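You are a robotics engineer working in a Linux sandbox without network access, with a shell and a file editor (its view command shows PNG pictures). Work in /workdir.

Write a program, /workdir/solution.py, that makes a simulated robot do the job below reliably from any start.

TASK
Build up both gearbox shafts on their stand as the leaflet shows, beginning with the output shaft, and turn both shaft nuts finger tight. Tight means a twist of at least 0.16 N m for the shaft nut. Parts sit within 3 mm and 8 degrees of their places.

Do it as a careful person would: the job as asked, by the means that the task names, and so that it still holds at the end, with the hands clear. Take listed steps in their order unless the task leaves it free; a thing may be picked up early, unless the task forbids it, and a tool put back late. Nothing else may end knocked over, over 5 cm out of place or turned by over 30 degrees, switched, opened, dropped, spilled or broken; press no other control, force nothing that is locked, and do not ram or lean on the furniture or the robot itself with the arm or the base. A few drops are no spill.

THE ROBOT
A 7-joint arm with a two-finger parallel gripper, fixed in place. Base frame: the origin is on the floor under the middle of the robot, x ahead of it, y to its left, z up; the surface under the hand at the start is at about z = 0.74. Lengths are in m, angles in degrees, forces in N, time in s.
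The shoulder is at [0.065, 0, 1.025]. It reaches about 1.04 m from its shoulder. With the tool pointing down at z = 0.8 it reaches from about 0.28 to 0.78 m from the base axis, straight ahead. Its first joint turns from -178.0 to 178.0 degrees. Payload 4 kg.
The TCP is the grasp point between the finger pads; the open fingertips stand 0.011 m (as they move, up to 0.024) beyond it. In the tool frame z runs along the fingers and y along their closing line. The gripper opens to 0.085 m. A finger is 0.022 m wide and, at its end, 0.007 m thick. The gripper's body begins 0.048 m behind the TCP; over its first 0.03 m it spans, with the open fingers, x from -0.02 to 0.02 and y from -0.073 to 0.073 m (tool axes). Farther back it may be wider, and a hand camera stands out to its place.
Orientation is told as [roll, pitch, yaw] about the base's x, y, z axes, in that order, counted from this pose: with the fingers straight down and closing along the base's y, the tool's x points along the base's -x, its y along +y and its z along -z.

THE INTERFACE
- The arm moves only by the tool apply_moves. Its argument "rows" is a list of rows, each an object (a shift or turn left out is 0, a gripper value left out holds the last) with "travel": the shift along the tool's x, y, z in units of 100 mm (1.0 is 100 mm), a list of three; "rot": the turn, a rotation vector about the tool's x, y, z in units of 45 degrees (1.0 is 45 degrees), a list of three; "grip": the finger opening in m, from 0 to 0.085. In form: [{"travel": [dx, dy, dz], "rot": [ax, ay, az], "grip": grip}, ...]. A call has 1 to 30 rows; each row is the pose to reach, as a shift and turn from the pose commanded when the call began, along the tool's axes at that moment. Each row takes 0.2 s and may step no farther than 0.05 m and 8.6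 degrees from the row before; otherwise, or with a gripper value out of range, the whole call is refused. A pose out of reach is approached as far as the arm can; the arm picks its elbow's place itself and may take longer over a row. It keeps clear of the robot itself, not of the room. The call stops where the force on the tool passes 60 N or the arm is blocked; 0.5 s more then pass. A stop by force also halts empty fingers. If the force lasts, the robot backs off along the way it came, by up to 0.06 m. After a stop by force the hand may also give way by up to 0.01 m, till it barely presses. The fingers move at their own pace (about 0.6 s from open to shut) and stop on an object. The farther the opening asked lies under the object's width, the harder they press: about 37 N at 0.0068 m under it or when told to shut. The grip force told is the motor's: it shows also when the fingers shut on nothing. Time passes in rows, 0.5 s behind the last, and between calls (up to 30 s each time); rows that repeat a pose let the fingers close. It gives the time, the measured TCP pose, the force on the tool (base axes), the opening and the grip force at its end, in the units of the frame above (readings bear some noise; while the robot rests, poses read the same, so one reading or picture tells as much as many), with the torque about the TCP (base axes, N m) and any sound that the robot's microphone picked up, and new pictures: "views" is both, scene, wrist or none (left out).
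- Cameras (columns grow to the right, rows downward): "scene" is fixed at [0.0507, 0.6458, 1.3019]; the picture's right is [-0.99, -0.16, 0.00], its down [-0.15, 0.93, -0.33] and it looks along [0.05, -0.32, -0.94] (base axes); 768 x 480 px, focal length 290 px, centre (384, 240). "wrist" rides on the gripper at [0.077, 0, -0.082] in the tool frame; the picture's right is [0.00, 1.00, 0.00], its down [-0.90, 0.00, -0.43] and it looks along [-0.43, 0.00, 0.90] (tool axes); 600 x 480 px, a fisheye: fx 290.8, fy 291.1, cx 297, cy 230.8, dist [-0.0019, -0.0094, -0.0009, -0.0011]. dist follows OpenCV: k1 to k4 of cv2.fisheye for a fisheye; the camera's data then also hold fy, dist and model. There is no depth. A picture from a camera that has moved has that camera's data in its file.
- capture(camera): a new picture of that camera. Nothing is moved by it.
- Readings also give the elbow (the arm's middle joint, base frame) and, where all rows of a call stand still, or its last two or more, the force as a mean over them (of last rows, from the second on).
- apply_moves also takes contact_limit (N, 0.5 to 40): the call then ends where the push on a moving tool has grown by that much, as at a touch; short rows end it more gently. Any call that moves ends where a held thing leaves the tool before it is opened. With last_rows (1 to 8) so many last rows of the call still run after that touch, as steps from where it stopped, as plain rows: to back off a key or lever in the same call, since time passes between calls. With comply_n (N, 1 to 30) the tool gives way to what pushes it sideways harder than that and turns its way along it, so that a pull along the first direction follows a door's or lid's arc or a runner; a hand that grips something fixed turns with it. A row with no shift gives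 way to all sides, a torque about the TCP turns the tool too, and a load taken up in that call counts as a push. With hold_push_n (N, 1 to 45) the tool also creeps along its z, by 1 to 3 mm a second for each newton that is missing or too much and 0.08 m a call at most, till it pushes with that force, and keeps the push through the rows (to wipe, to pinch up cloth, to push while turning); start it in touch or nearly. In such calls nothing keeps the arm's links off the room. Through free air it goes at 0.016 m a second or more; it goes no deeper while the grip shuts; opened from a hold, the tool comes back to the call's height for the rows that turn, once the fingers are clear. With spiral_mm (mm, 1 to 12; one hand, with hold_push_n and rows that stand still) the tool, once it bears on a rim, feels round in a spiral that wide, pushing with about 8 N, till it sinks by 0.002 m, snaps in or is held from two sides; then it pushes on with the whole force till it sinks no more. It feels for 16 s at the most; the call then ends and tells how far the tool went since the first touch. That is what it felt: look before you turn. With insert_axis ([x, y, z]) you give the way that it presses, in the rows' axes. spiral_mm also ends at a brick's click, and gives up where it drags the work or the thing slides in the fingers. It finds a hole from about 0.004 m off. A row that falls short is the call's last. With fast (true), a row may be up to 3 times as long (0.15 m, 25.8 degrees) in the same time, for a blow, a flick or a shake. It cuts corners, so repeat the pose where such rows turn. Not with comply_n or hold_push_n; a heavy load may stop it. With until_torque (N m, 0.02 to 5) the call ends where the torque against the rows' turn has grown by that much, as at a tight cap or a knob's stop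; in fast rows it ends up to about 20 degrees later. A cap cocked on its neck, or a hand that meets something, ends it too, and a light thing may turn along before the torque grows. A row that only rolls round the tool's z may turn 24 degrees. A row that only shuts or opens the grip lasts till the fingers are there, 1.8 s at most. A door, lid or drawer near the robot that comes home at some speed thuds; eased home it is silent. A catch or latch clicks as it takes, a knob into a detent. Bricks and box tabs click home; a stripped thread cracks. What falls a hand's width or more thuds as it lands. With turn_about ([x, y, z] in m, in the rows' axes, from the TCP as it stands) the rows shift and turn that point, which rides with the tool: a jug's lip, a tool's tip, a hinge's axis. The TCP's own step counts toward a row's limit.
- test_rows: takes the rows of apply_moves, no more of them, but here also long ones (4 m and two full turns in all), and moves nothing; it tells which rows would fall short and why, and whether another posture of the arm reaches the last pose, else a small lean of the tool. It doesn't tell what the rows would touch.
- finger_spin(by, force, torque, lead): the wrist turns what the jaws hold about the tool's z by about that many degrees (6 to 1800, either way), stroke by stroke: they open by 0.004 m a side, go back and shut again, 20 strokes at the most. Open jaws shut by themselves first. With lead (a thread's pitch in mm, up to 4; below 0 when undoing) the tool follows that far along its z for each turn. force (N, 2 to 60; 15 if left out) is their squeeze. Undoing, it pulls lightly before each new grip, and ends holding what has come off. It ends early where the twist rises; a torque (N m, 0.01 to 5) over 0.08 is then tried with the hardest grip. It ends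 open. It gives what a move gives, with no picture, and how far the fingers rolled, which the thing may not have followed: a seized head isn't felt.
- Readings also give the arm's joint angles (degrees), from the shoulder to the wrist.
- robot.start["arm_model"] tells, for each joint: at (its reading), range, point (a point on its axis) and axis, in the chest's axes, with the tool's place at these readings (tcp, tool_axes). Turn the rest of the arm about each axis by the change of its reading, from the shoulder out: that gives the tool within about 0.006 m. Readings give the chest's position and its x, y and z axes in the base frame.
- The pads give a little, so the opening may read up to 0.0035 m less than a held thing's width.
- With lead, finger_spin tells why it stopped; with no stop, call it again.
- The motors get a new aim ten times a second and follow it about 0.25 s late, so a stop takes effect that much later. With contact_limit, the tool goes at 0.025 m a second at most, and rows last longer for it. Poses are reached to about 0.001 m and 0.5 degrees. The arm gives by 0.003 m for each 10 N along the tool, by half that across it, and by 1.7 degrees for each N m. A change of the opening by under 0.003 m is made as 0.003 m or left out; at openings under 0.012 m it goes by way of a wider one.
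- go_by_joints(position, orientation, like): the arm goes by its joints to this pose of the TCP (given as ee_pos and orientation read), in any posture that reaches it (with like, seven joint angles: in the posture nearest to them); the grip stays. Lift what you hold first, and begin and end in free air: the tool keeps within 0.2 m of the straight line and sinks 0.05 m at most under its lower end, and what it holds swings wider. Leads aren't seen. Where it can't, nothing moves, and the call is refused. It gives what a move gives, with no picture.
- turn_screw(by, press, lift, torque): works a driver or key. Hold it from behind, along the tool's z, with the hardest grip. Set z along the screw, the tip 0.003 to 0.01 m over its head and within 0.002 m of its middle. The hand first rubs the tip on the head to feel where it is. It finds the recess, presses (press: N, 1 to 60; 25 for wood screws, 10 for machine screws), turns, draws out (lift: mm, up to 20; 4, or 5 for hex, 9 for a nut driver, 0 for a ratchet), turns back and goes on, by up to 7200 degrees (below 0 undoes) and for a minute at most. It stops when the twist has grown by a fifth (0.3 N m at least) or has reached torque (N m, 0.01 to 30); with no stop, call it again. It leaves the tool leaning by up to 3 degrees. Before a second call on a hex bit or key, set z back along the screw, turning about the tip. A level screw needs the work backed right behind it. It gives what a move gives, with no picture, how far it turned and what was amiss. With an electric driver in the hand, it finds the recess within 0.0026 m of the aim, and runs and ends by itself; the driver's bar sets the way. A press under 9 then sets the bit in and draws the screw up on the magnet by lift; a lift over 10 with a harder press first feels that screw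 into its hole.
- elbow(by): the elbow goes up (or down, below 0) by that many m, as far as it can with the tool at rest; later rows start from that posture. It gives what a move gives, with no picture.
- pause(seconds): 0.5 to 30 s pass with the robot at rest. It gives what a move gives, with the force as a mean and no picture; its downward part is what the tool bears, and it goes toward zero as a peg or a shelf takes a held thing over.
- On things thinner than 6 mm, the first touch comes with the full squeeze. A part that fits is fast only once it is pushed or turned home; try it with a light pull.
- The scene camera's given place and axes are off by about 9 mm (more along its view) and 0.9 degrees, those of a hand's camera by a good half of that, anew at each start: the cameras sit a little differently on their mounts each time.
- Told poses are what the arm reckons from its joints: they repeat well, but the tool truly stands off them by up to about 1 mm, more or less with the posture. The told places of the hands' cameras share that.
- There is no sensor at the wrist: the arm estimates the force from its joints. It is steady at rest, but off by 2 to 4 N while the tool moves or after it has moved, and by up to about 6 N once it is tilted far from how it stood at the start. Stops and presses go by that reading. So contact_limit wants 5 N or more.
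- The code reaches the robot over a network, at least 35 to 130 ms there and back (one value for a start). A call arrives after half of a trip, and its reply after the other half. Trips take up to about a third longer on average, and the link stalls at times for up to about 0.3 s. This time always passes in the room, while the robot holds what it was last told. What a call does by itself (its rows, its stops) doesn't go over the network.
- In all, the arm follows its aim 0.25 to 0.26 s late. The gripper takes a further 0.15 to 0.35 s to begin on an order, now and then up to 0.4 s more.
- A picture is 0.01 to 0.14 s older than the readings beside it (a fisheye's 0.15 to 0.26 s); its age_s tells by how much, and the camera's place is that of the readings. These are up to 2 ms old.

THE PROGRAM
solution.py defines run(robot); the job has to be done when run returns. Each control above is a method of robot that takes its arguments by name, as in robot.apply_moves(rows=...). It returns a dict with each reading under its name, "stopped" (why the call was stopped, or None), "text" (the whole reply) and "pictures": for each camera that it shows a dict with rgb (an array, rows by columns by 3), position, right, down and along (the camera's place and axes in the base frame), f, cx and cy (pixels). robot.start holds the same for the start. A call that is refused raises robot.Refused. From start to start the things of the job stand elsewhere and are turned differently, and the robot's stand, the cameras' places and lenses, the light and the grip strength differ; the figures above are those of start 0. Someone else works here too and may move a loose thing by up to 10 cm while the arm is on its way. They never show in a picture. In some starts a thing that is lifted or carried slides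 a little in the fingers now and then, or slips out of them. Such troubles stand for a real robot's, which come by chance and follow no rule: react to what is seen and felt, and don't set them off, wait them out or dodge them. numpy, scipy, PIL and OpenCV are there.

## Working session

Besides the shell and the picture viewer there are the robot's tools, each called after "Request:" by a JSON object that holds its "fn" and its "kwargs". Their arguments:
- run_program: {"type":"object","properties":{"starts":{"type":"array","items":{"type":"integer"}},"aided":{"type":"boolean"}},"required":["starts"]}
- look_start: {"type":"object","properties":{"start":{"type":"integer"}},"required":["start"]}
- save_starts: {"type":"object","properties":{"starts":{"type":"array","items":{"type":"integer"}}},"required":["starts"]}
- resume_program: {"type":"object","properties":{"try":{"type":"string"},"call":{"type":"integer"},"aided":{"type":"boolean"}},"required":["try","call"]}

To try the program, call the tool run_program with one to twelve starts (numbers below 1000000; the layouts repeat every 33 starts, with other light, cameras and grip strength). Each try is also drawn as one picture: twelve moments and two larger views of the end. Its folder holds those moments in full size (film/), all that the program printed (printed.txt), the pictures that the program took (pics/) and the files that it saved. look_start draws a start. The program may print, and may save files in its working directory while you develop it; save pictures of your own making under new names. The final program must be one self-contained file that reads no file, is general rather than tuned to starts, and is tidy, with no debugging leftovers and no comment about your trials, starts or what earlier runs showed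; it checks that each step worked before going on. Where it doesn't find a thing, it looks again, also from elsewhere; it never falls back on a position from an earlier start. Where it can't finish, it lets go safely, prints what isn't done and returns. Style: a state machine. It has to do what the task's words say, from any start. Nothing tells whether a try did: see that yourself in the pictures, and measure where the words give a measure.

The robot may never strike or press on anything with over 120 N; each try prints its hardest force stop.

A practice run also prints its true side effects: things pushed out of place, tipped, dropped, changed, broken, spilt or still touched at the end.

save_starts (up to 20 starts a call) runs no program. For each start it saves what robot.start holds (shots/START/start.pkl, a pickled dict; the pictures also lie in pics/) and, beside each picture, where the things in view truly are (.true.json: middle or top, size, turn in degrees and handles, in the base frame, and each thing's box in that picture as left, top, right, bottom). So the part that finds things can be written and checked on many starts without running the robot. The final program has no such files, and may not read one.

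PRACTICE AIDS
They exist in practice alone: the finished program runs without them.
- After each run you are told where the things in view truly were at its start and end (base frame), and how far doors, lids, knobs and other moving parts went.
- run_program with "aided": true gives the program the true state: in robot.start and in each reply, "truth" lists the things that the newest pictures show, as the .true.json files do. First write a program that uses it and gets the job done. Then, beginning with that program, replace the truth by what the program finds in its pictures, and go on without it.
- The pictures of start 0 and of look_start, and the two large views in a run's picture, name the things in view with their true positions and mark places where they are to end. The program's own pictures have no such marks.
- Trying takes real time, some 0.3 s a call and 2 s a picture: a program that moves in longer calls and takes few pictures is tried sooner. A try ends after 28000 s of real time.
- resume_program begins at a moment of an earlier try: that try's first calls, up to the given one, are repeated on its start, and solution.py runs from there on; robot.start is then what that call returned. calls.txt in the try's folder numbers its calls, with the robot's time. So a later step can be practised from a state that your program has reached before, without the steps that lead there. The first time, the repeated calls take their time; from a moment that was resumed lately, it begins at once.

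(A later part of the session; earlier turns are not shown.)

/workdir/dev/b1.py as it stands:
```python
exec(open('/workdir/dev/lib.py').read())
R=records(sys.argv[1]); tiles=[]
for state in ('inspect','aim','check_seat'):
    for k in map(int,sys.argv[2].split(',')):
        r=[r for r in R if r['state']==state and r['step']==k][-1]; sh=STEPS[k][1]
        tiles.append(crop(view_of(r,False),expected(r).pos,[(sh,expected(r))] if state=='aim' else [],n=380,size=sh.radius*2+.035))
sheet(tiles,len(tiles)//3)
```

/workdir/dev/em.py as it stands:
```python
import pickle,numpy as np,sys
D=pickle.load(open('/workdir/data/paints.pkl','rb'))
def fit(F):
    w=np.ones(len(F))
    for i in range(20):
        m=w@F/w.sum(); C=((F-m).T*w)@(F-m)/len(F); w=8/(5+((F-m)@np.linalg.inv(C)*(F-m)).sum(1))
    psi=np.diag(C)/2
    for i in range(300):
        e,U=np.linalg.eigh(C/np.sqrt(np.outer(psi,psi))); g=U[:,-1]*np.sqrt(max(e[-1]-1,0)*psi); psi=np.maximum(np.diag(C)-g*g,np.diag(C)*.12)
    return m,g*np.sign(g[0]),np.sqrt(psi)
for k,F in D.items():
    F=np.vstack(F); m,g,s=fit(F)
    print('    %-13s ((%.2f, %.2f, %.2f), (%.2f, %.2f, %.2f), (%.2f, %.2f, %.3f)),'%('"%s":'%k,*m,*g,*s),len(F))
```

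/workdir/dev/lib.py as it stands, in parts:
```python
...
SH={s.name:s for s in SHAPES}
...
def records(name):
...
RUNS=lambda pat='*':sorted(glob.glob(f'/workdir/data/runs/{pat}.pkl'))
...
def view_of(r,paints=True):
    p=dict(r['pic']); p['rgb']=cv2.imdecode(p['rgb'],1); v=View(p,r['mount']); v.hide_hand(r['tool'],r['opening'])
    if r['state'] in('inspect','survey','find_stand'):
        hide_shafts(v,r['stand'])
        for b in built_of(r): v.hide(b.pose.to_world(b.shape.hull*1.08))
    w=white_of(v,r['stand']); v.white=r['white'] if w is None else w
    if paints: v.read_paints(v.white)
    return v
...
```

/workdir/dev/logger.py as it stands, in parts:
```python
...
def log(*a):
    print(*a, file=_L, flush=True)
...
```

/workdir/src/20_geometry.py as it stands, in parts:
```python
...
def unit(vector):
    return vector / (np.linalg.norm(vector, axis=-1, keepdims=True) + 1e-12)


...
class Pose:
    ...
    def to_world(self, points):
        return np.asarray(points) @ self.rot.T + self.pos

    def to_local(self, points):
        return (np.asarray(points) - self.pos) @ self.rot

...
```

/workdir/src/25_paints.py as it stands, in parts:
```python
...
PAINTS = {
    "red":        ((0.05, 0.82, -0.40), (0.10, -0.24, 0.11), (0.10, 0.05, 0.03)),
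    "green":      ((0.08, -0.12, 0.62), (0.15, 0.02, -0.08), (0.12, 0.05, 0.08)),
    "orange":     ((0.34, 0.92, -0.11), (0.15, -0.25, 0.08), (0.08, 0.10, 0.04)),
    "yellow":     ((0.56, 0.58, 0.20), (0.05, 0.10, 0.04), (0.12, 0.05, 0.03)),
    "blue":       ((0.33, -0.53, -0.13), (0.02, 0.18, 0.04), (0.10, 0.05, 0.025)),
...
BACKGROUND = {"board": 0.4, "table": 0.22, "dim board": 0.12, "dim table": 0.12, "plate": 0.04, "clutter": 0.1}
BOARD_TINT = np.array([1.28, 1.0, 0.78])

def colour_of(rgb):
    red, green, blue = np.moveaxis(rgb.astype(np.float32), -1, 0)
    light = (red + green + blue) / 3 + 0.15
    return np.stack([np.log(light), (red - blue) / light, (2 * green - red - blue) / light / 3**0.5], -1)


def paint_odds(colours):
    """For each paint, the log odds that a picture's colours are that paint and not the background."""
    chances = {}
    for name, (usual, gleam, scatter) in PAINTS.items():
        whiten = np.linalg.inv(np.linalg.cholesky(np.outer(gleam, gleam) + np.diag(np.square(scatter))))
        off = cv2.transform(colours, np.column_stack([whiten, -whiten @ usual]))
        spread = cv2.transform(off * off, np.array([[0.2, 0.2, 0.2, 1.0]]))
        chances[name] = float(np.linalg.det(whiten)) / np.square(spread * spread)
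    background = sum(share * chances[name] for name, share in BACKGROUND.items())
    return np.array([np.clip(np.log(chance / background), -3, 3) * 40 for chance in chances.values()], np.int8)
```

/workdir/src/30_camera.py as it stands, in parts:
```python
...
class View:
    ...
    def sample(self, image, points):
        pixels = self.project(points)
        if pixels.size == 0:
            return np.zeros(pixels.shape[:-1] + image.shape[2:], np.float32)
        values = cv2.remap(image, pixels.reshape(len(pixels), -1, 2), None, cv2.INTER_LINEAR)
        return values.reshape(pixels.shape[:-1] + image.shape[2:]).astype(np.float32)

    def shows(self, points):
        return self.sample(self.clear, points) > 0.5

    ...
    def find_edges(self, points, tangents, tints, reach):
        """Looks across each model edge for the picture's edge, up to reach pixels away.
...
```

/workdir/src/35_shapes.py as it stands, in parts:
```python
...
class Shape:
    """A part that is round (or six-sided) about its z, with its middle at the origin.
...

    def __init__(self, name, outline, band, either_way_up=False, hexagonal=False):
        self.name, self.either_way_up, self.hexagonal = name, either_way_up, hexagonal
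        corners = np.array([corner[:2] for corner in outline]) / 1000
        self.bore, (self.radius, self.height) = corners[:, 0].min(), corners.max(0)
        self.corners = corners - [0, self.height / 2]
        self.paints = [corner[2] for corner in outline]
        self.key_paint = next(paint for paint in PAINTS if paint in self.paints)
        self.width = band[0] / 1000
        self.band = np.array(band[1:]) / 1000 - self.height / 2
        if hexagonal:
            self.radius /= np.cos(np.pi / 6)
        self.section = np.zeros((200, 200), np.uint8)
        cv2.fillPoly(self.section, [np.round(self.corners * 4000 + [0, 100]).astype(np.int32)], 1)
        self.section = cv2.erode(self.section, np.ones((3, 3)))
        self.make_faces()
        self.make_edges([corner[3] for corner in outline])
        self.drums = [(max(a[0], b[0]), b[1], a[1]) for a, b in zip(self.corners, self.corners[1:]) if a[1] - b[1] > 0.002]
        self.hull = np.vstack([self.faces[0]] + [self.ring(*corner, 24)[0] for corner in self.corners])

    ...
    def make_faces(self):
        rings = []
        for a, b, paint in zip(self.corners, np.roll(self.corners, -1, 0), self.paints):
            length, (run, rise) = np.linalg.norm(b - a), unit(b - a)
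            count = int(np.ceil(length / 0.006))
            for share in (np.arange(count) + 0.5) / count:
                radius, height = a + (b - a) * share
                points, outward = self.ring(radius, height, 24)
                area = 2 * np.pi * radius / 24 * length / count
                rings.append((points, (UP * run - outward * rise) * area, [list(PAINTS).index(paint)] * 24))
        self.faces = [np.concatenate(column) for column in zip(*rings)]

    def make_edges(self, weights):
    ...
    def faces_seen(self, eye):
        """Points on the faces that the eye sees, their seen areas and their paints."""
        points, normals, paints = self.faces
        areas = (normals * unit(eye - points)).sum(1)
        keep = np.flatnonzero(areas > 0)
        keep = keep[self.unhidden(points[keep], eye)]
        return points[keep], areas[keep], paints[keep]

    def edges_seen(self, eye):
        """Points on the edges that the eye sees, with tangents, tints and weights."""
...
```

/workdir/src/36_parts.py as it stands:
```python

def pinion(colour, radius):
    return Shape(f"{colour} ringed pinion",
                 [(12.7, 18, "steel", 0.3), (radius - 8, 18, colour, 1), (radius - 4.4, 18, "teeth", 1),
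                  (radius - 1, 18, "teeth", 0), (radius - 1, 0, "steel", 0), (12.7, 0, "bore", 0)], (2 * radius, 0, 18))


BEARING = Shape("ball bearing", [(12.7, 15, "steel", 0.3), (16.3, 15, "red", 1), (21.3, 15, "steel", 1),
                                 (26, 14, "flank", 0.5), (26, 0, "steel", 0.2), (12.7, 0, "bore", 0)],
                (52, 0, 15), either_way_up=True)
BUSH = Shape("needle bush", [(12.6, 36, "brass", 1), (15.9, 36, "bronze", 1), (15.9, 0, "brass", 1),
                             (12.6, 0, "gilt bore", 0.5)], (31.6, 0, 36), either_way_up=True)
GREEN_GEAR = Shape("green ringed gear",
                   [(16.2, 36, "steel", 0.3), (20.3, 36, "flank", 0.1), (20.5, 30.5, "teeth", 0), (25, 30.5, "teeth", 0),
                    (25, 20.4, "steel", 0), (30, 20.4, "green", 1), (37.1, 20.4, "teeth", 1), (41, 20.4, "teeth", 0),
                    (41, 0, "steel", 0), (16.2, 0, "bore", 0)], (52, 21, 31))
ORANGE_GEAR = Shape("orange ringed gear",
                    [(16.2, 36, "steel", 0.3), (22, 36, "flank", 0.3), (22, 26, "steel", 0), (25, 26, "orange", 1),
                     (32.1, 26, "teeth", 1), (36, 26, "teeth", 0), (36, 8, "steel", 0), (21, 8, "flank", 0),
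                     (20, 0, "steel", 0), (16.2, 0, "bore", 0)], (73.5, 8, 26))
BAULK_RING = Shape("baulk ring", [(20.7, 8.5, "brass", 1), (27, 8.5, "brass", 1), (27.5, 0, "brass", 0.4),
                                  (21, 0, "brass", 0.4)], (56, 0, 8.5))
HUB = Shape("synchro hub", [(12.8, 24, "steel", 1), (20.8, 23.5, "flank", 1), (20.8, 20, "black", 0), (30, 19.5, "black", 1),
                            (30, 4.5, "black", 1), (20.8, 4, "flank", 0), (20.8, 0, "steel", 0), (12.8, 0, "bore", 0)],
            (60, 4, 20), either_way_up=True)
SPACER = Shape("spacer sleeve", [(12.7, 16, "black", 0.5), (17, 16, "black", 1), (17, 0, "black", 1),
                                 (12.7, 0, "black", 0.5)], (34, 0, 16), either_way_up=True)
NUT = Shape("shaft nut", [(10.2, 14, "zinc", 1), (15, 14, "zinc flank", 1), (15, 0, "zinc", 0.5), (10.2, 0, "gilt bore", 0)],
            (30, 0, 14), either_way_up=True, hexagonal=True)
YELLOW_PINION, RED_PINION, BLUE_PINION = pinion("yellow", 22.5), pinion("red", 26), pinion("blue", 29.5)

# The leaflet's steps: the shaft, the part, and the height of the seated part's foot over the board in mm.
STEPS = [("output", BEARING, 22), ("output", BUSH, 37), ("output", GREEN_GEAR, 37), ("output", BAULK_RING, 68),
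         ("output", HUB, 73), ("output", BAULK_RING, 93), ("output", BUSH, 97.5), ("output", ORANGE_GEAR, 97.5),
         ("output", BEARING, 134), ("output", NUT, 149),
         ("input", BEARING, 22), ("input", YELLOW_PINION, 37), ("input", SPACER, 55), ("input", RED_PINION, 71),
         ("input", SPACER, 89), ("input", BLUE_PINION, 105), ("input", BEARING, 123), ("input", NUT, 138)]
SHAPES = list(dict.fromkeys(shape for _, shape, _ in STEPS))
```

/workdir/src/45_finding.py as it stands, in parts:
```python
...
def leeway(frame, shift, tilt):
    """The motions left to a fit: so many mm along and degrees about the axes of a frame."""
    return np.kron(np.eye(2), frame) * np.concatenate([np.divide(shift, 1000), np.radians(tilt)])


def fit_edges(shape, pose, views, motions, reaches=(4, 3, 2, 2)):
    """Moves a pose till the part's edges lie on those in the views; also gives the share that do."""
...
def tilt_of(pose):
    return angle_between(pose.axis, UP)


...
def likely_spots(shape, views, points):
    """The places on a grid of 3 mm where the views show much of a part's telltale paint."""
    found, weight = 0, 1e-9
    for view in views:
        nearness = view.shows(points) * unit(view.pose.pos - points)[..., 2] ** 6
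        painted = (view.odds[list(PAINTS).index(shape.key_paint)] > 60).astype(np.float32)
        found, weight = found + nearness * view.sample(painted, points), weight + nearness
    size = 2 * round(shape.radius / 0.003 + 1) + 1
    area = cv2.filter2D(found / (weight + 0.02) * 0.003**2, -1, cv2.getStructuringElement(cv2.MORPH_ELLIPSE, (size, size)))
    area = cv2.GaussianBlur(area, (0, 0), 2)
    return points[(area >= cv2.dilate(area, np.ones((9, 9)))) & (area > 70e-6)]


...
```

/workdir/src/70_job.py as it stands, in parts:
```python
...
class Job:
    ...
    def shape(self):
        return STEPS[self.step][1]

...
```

View /workdir/pics/m.png

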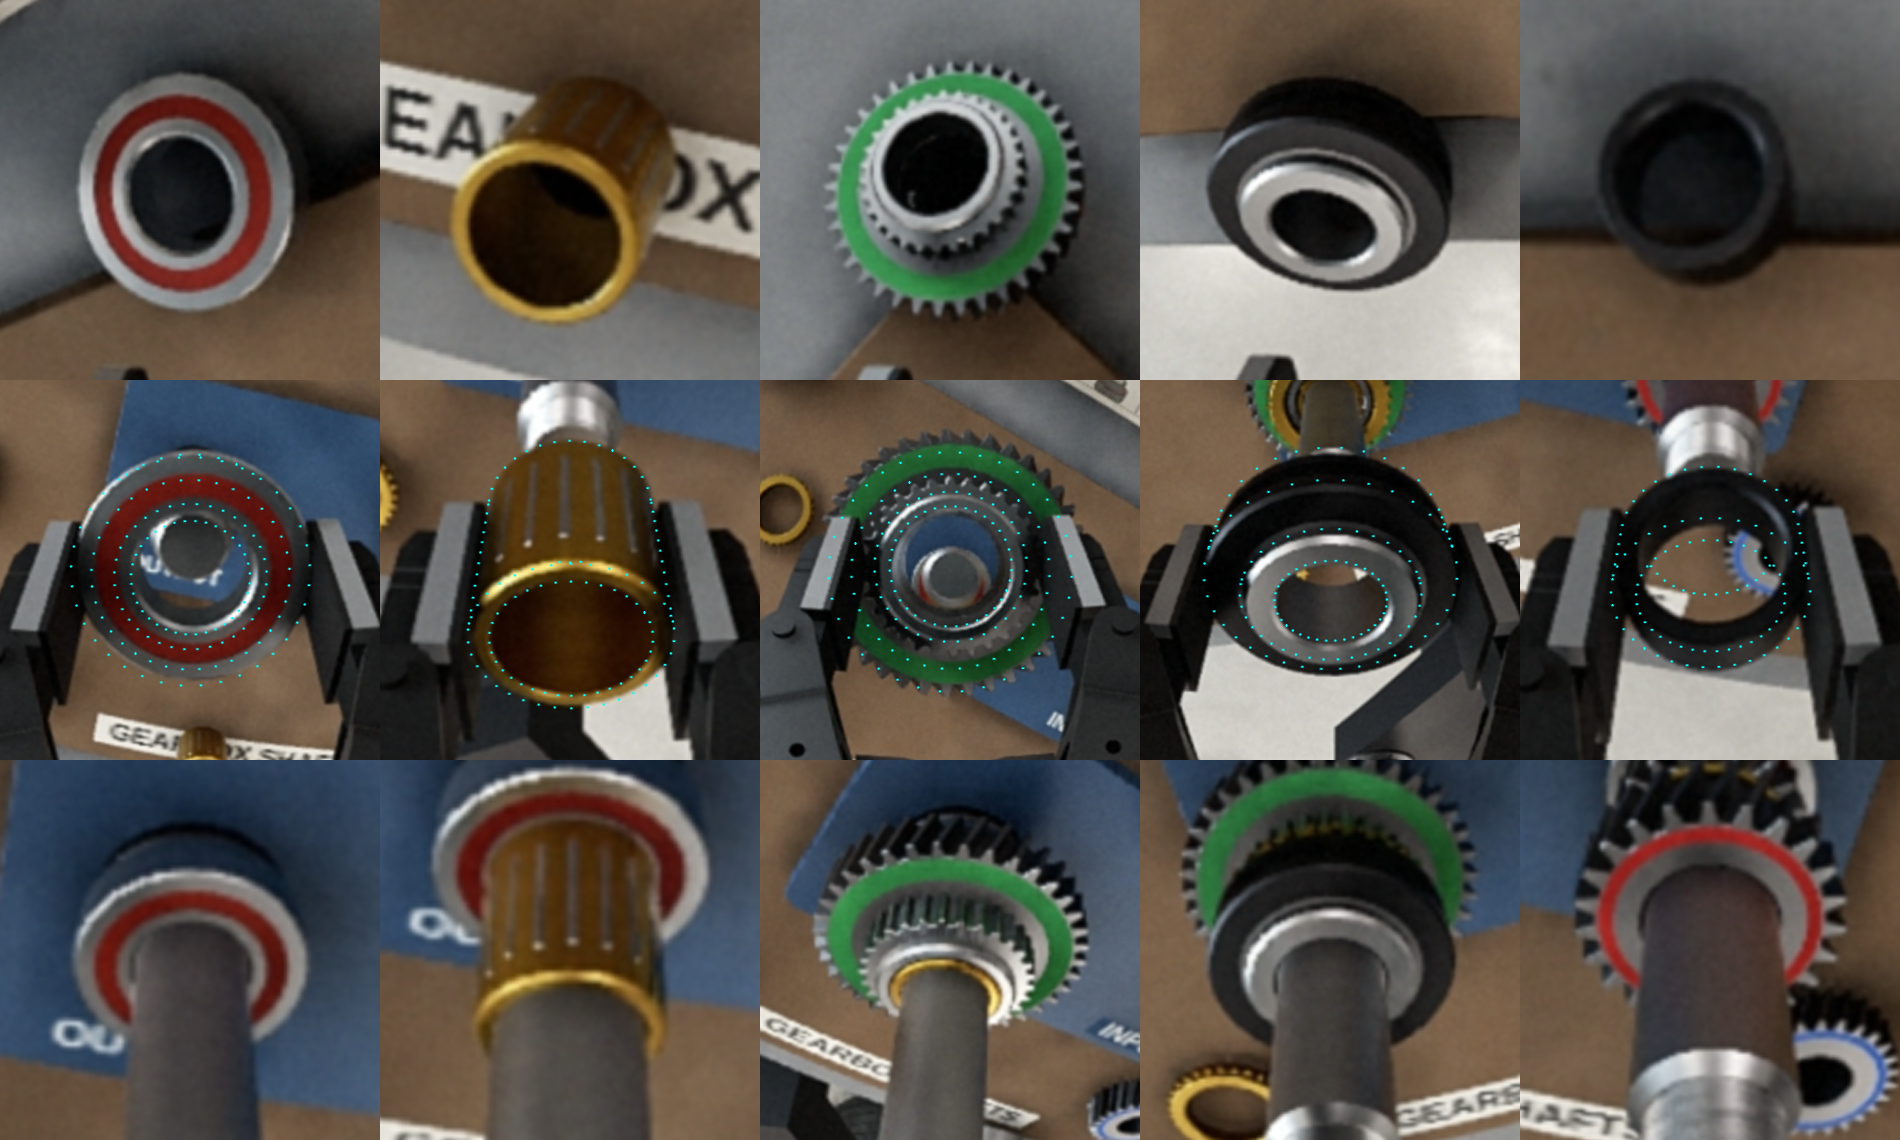

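```bash
cd /workdir; python dev/b1.py 011_start0 3,7,9,11,15; cat > dev/b2.py <<'EOF'
exec(open('/workdir/dev/lib.py').read())
import re
src=open('/workdir/src/36_parts.py').read()
_init=Shape.__init__
def init(self,name,outline,*a,**k): _init(self,name,outline,*a,**k); self.outline=outline
Shape.__init__=init; exec(src); SH={s.name:s for s in SHAPES}
items=[]
for f in RUNS(sys.argv[1] if len(sys.argv)>1 else '*'):
    R=records(f)
    for i,r in enumerate(R):
        if r['state']=='aim' and tilt_of(r['part'])<.5 and R[i-1]['state']=='inspect':
            sh=STEPS[r['step']][1]
            items.append([sh,r['part'],[view_of(x,False) for x in R[i-2:i]],'i']); items.append([sh,r['tool']@r['held'],[view_of(r,False)],'h'])
def rows(sh,pose,views,reach):
    A=[];r=[];w=[];L=[]
    for v in views:
        P,T,ti,we=sh.edges_seen(pose.to_local(v.pose.pos)); ok=v.shows(pose.to_world(P)); P=P[ok]
        m,off,cl=v.find_edges(pose.to_world(P),T[ok]@pose.rot.T,ti[ok],reach); m=m@pose.rot
        A.append(m);r.append(off);w.append(cl);L.append(P)
    return np.vstack(A),np.hstack(r),np.hstack(w),np.vstack(L)
for sh in SHAPES:
    K=len(sh.corners); its=[I for I in items if I[0] is sh]
    for it in range(8):
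        H=np.eye(2*K)*3e6; g=np.zeros(2*K); sup={m:np.zeros((K,2)) for m in 'ih'}
        for I in its:
            I[1],_=fit_edges(sh,I[1],I[2],leeway(np.eye(3),(2,2,0) if I[3]=='i' else (.3,.3,0),(0,0,5)),(3,2))
            A,r,w,P=rows(sh,I[1],I[2],3); w=w/(1+r**2); rad=np.hypot(P[:,0],P[:,1]); out=unit(P[:,:2])
            if sh.hexagonal: flat=np.maximum(abs(P[:,0]),abs(P[:,0])/2+abs(P[:,1])*.75**.5); rad=np.where(flat>.0125,flat,rad)
            rz=np.stack([rad,P[:,2]],1); J=np.zeros((len(r),2*K))
            for k in range(K):
                on=np.linalg.norm(rz-sh.corners[k],axis=1)<1e-6; J[on,2*k]=(A[on,:2]*out[on]).sum(1); J[on,2*k+1]=A[on,2]; sup[I[3]][k]+=w[on].sum(),on.sum()+1e-9
            H+=J.T@(J*w[:,None]); g+=J.T@(w*r)
        sh.corners=sh.corners+np.linalg.solve(H,g).reshape(-1,2)*1.5; sh.make_edges([max(c[3],.01) for c in sh.outline])
        sh.section[:]=0; cv2.fillPoly(sh.section,[np.round(sh.corners*4000+[0,100]).astype(np.int32)],1); sh.section=cv2.erode(sh.section,np.ones((3,3)))
    print(sh.name,len(its))
    for k,(c,o) in enumerate(zip(sh.corners,sh.outline)): print('   ',o,((c+[0,sh.height/2])*1000).round(1),*['%.2f/%d'%(sup[m][k,0]/sup[m][k,1],sup[m][k,1]) for m in 'ih'])
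EOF
python dev/b2.py
```

```text
ball bearing 20
    (12.7, 15, 'steel', 0.3) [12.7 13.9] 0.75/720 0.56/360
    (16.3, 15, 'red', 1) [16.6 15.3] 0.61/720 0.57/360
    (21.3, 15, 'steel', 1) [21.2 15. ] 0.62/720 0.54/338
    (26, 14, 'flank', 0.5) [26.  14.6] 0.68/720 0.59/239
    (26, 0, 'steel', 0.2) [25.3 -1.3] 0.33/271 0.40/146
    (12.7, 0, 'bore', 0) [13.3  0.4] 0.30/340 0.65/153
needle bush 10
    (12.6, 36, 'brass', 1) [12.6 36.3] 0.82/360 0.67/152
    (15.9, 36, 'bronze', 1) [15.7 35.7] 0.57/360 0.69/104
    (15.9, 0, 'brass', 1) [15.5  0.3] 0.44/172 0.56/80
    (12.6, 0, 'gilt bore', 0.5) [13.4 -0.3] 0.22/121 0.55/37
green ringed gear 4
    (16.2, 36, 'steel', 0.3) [15.8 35.5] 0.79/144 0.70/72
    (20.3, 36, 'flank', 0.1) [20.5 35.4] 0.40/144 0.48/68
    (20.5, 30.5, 'teeth', 0) [20.3 34.8] 0.41/144 0.46/71
    (25, 30.5, 'teeth', 0) [24.8 30.6] 0.32/144 0.38/48
    (25, 20.4, 'steel', 0) [24.  19.4] 0.26/55 0.26/29
    (30, 20.4, 'green', 1) [29.9 20.6] 0.53/119 0.56/25
    (37.1, 20.4, 'teeth', 1) [37.  20.4] 0.55/144 0.45/46
    (41, 20.4, 'teeth', 0) [41.9 18.7] 0.29/143 0.34/46
    (41, 0, 'steel', 0) [39.8  1.1] 0.34/28 0.22/21
    (16.2, 0, 'bore', 0) [16.9  0.3] 0.16/57 0.66/23
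baulk ring 16
    (20.7, 8.5, 'brass', 1) [20.7  7.9] 0.71/576 0.60/288
    (27, 8.5, 'brass', 1) [27.2  8.7] 0.62/576 0.63/218
    (27.5, 0, 'brass', 0.4) [25.4 -3.4] 0.33/172 0.36/98
    (21, 0, 'brass', 0.4) [21.8 -0.2] 0.37/291 0.52/146
synchro hub 6
    (12.8, 24, 'steel', 1) [12.7 23.2] 0.81/216 0.59/108
    (20.8, 23.5, 'flank', 1) [20.3 23.2] 0.63/216 0.64/108
    (20.8, 20, 'black', 0) [21.9 20.2] 0.70/216 0.63/72
    (30, 19.5, 'black', 1) [30.1 19.3] 0.65/216 0.60/74
    (30, 4.5, 'black', 1) [29.6  5.2] 0.72/77 0.66/41
    (20.8, 4, 'flank', 0) [20.8  4. ] 0.00/0 0.00/0
    (20.8, 0, 'steel', 0) [20.8  0. ] 0.00/0 0.00/0
    (12.8, 0, 'bore', 0) [13.3  0.8] 0.30/93 0.71/36
orange ringed gear 4
    (16.2, 36, 'steel', 0.3) [15.9 35.8] 0.80/144 0.69/72
    (22, 36, 'flank', 0.3) [22.  35.8] 0.70/144 0.67/66
    (22, 26, 'steel', 0) [21.5 25.8] 0.38/53 0.42/26
    (25, 26, 'orange', 1) [24.8 26.7] 0.70/99 0.66/44
    (32.1, 26, 'teeth', 1) [32.1 26.6] 0.70/144 0.57/49
    (36, 26, 'teeth', 0) [37.  25.1] 0.28/143 0.34/41
    (36, 8, 'steel', 0) [36.1  9.7] 0.40/35 0.43/14
    (21, 8, 'flank', 0) [21.  8.] 0.00/0 0.00/0
    (20, 0, 'steel', 0) [20.  0.] 0.00/0 0.00/0
    (16.2, 0, 'bore', 0) [16.1  1.2] 0.14/66 0.76/28
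shaft nut 14
    (10.2, 14, 'zinc', 1) [10.2 13.9] 0.80/504 0.56/252
    (15, 14, 'zinc flank', 1) [15.1 13.5] 0.70/504 0.66/142
    (15, 0, 'zinc', 0.5) [14.6 -0.3] 0.41/213 0.55/84
    (10.2, 0, 'gilt bore', 0) [10.9  0.2] 0.35/220 0.57/101
yellow ringed pinion 6
    (12.7, 18, 'steel', 0.3) [12.8 17.1] 0.56/216 0.58/108
    (14.5, 18, 'yellow', 1) [14.7 18.3] 0.63/216 0.66/108
    (18.1, 18, 'teeth', 1) [17.7 18.3] 0.63/216 0.66/102
    (21.5, 18, 'teeth', 0) [22.4 17.5] 0.32/216 0.28/71
    (21.5, 0, 'steel', 0) [22.1  0.5] 0.39/93 0.31/42
    (12.7, 0, 'bore', 0) [13.   0.8] 0.19/99 0.70/45
spacer sleeve 12
    (12.7, 16, 'black', 0.5) [12.8 15.2] 0.56/432 0.57/216
    (17, 16, 'black', 1) [17.  15.7] 0.57/432 0.67/134
    (17, 0, 'black', 1) [16.8  0.7] 0.74/198 0.72/80
    (12.7, 0, 'black', 0.5) [12.8  1.4] 0.34/209 0.82/95
red ringed pinion 6
    (12.7, 18, 'steel', 0.3) [12.7 17.4] 0.72/216 0.63/108
    (18, 18, 'red', 1) [18.2 18.4] 0.67/216 0.67/108
    (21.6, 18, 'teeth', 1) [21.2 18.5] 0.68/216 0.67/94
    (25, 18, 'teeth', 0) [25.9 17.7] 0.33/216 0.23/70
    (25, 0, 'steel', 0) [25.4  1.2] 0.39/83 0.29/41
    (12.7, 0, 'bore', 0) [13.  1.] 0.17/97 0.75/45
blue ringed pinion 6
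    (12.7, 18, 'steel', 0.3) [12.8 17.3] 0.73/216 0.59/108
    (21.5, 18, 'blue', 1) [21.7 18.3] 0.64/216 0.63/108
    (25.1, 18, 'teeth', 1) [24.6 18.4] 0.64/216 0.61/92
    (28.5, 18, 'teeth', 0) [29.4 17.7] 0.33/216 0.27/70
    (28.5, 0, 'steel', 0) [29.   0.8] 0.40/81 0.33/41
    (12.7, 0, 'bore', 0) [13.6  0. ] 0.15/93 0.74/40
```

View /workdir/pics/m.png

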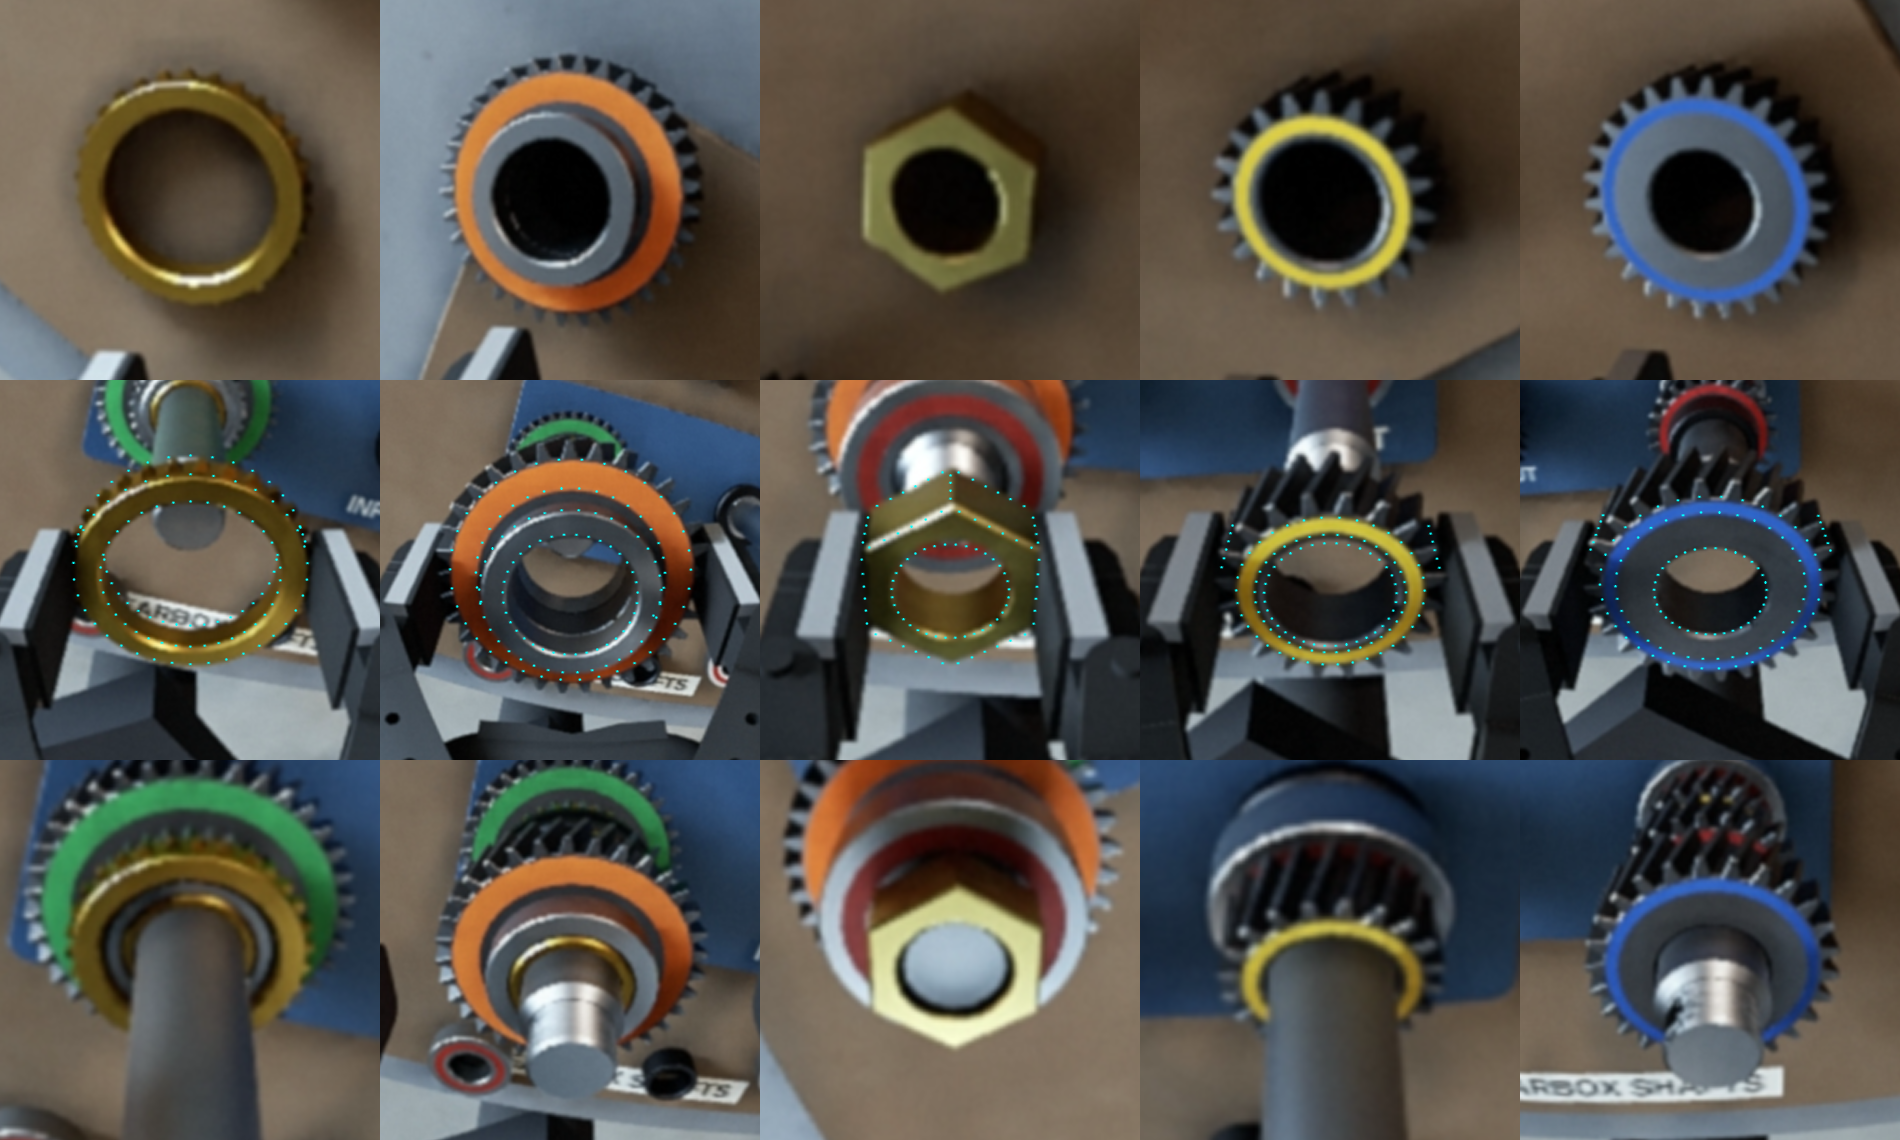

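```bash
cd /workdir; python - <<'EOF'
p='/workdir/src/36_parts.py'; s=open(p).read()
b=s.index("YELLOW_PINION, RED_PINION")
s='''

def pinion(colour, radius):
    return Shape(f"{colour} ringed pinion", (2 * radius, 0, 18), [
        (12.8, 17.3, "steel", 0.5), (radius - 7.8, 18.3, colour, 1), (radius - 4.8, 18.3, "teeth", 1),
        (radius - 0.3, 17.7, "teeth", 0), (radius - 0.8, 0, "steel", 0), (12.8, 0.6, "bore", 0.4)])


BEARING = Shape("ball bearing", (52, 0, 15), [
    (12.7, 14, "steel", 0.5), (16.6, 15.1, "red", 1), (21.2, 15.1, "steel", 1), (26, 14.6, "flank", 0.7),
    (25.8, 0, "steel", 0.2), (13.1, 0.3, "bore", 0.4)], either_way_up=True)
BUSH = Shape("needle bush", (31.4, 0, 36), [
    (12.6, 36, "brass", 1), (15.7, 35.7, "bronze", 1), (15.6, 0.3, "brass", 1), (12.8, 0, "gilt bore", 0.5)],
    either_way_up=True)
GREEN_GEAR = Shape("green ringed gear", (51, 21, 31), [
    (15.8, 35.5, "steel", 0.7), (20.4, 35.5, "flank", 0.2), (20.5, 30.5, "teeth", 0), (25, 30.5, "teeth", 0),
    (25, 20.4, "steel", 0), (29.9, 20.5, "green", 1), (37, 20.5, "teeth", 1), (41.7, 19.5, "teeth", 0),
    (41, 0, "steel", 0), (16.5, 0.3, "bore", 0.4)])
ORANGE_GEAR = Shape("orange ringed gear", (73, 9, 26), [
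    (15.9, 35.8, "steel", 0.7), (22, 35.8, "flank", 0.7), (21.8, 26, "steel", 0), (24.8, 26.6, "orange", 1),
    (32.1, 26.6, "teeth", 1), (36.7, 25.5, "teeth", 0), (36.2, 9, "steel", 0), (21, 9, "flank", 0),
    (20, 0, "steel", 0), (16.1, 1, "bore", 0.4)])
BAULK_RING = Shape("baulk ring", (56.8, 0, 8.7), [
    (20.7, 7.9, "brass", 1), (27.2, 8.7, "brass", 1), (27.3, 0, "brass", 0.1), (21.8, 0, "brass", 0.5)])
HUB = Shape("synchro hub", (60, 4.5, 19.5), [
    (12.7, 23.3, "steel", 1), (20.3, 23.3, "flank", 1), (21.9, 20.2, "black", 1), (30, 19.3, "black", 1),
    (29.8, 5, "black", 1), (21.9, 4, "flank", 0), (20.3, 0, "steel", 0), (13, 0.7, "bore", 0.4)], either_way_up=True)
SPACER = Shape("spacer sleeve", (33.8, 0, 16), [
    (12.8, 15, "black", 1), (15, 16, "black", 0), (17, 15.5, "black", 1), (16.9, 0.5, "black", 1),
    (15, 0, "black", 0), (12.8, 1, "black", 0.7)], either_way_up=True)
NUT = Shape("shaft nut", (30, 0, 14), [
    (10.2, 14, "zinc", 1), (15.1, 13.6, "zinc flank", 1), (14.8, 0, "zinc", 0.6), (10.6, 0.2, "gilt bore", 0.4)],
    either_way_up=True, hexagonal=True)
'''+s[b:]
s=s.replace('("output", BEARING, 22)','("output", BEARING, 22)').replace('("output", BAULK_RING, 93)','("output", BAULK_RING, 93.5)').replace('BEARING, 134)','BEARING, 133.5)').replace("NUT, 138)","NUT, 139)")
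open(p,'w').write(s)
p='/workdir/src/35_shapes.py'; s=open(p).read()
s=s.replace("def __init__(self, name, outline, band,","def __init__(self, name, band, outline,")
s=s.replace('''        rings = []
        for a, b, paint in zip(self.corners, np.roll(self.corners, -1, 0), self.paints):
''','''        rings, top, bottom = [], self.corners[0], self.corners[-1]
        holes = [(top, top * [0, 1], "hole"), (bottom * [0, 1], bottom, "hole")]
        for a, b, paint in [*zip(self.corners, np.roll(self.corners, -1, 0), self.paints), *holes]:
''')
s=s.replace("[list(PAINTS).index(paint)] * 24","[PAINT_NAMES.index(paint)] * 24")
open(p,'w').write(s)
p='/workdir/src/25_paints.py'; s=open(p).read()
s=s.replace('BOARD_TINT =','PAINT_NAMES = [name for name in PAINTS if name not in BACKGROUND] + ["hole"]\nBOARD_TINT =')
s=s.replace('''    return np.array([np.clip(np.log(chance / background), -3, 3) * 40 for chance in chances.values()], np.int8)''','''    chances["hole"] = chances["black"] + background
    return np.array([np.clip(np.log(chances[name] / background), -3, 3) * 40 for name in PAINT_NAMES], np.int8)''')
open(p,'w').write(s)
p='/workdir/src/45_finding.py'; s=open(p).read()
s=s.replace("list(PAINTS).index(shape.key_paint)","PAINT_NAMES.index(shape.key_paint)")
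open(p,'w').write(s)
EOF
cat > dev/b3.py <<'EOF'
# paint statistics from close views
exec(open('/workdir/dev/lib.py').read())
D={}
def add(sh,p,v,mode):
    X,a,pa=sh.faces_seen(p.to_local(v.pose.pos)); X=p.to_world(X); ok=v.shows(X)&(np.random.rand(len(a))<a/20e-6); col=colour_of(v.sample(v.rgb,X)/v.white)
    for k in set(pa): D.setdefault(PAINT_NAMES[k]+mode,[]).append(col[ok&(pa==k)])
for f in RUNS():
    R=records(f)
    for i,r in enumerate(R):
        if r['state']=='aim' and R[i-1]['state']=='inspect':
            sh=STEPS[r['step']][1]
            for x in R[i-2:i]: add(sh,r['part'],view_of(x,False),'')
            if tilt_of(r['part'])<.5: add(sh,r['tool']@r['held'],view_of(r,False),sys.argv[1])
pickle.dump(dict(sorted(D.items())),open('/workdir/data/paints.pkl','wb'))
EOF
python dev/b3.py _h; python dev/em.py
```

```text
    "black":      ((-0.79, 0.02, -0.03), (0.13, 0.03, -0.02), (0.41, 0.11, 0.008)), 1066
    "black_h":    ((-1.01, 0.06, -0.04), (0.06, -0.13, 0.01), (0.44, 0.07, 0.027)), 362
    "blue":       ((0.38, -0.94, -0.18), (0.02, -0.11, -0.03), (0.07, 0.04, 0.015)), 151
    "blue_h":     ((0.05, -1.03, -0.25), (0.08, 0.11, 0.04), (0.15, 0.10, 0.016)), 46
    "bore":       ((-1.16, 0.03, -0.02), (0.09, 0.06, -0.03), (0.42, 0.14, 0.012)), 1187
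    "bore_h":     ((-0.54, 0.10, -0.03), (0.02, -0.04, 0.02), (0.26, 0.13, 0.013)), 459
    "brass":      ((0.12, 0.91, 0.15), (0.27, -0.07, 0.03), (0.10, 0.10, 0.032)), 1015
    "brass_h":    ((-0.13, 0.95, 0.14), (0.30, -0.13, 0.01), (0.11, 0.12, 0.048)), 463
    "bronze":     ((0.09, 0.64, 0.08), (0.32, -0.15, 0.03), (0.12, 0.20, 0.065)), 430
    "bronze_h":   ((-0.26, 0.75, 0.07), (0.07, -0.28, -0.04), (0.15, 0.10, 0.022)), 94
    "flank":      ((-0.15, 0.18, -0.03), (0.17, -0.15, 0.01), (0.24, 0.06, 0.023)), 435
    "flank_h":    ((-0.09, 0.08, -0.04), (0.06, -0.11, 0.01), (0.19, 0.08, 0.020)), 164
    "gilt bore":  ((-1.17, 0.62, -0.00), (0.52, 0.13, 0.07), (0.19, 0.24, 0.078)), 398
    "gilt bore_h": ((-0.69, 1.05, 0.00), (0.26, -0.10, 0.09), (0.10, 0.10, 0.066)), 197
    "green":      ((0.10, -0.14, 0.73), (0.16, -0.02, -0.03), (0.06, 0.05, 0.068)), 370
    "green_h":    ((0.04, -0.16, 0.75), (0.11, -0.04, 0.06), (0.14, 0.01, 0.088)), 49
    "hole":       ((-0.99, 0.26, -0.02), (0.39, 0.24, -0.01), (0.57, 0.09, 0.038)), 2745
    "hole_h":     ((0.19, 0.37, -0.03), (0.06, -0.06, 0.00), (0.11, 0.07, 0.012)), 860
    "orange":     ((0.32, 1.05, -0.13), (0.08, -0.22, 0.09), (0.13, 0.15, 0.034)), 365
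    "orange_h":   ((0.01, 1.31, -0.27), (0.30, -0.09, 0.08), (0.11, 0.10, 0.027)), 71
    "red":        ((-0.02, 1.23, -0.60), (0.02, -0.09, 0.05), (0.09, 0.03, 0.027)), 863
    "red_h":      ((-0.34, 1.27, -0.63), (0.09, -0.10, 0.05), (0.15, 0.04, 0.025)), 254
    "steel":      ((0.47, 0.00, -0.02), (0.04, -0.04, -0.00), (0.25, 0.04, 0.013)), 2753
    "steel_h":    ((0.18, 0.00, -0.02), (0.15, 0.02, -0.01), (0.31, 0.05, 0.006)), 739
    "teeth":      ((-0.13, 0.07, -0.03), (0.21, -0.13, 0.01), (0.44, 0.05, 0.021)), 1589
    "teeth_h":    ((-0.33, 0.05, -0.03), (0.22, -0.09, 0.00), (0.46, 0.10, 0.025)), 412
    "yellow":     ((0.67, 0.76, 0.32), (0.06, 0.13, 0.01), (0.07, 0.05, 0.021)), 101
    "yellow_h":   ((0.34, 0.95, 0.33), (0.08, -0.07, 0.02), (0.11, 0.05, 0.022)), 34
    "zinc":       ((0.47, 0.55, 0.18), (0.07, -0.05, -0.01), (0.19, 0.07, 0.017)), 285
    "zinc flank": ((-0.41, 0.81, 0.09), (0.24, -0.15, 0.03), (0.09, 0.14, 0.052)), 89
    "zinc flank_h": ((-0.26, 0.71, 0.10), (0.09, -0.13, -0.00), (0.13, 0.06, 0.041)), 56
    "zinc_h":     ((-0.07, 0.67, 0.19), (0.32, -0.04, -0.01), (0.12, 0.05, 0.025)), 70
```

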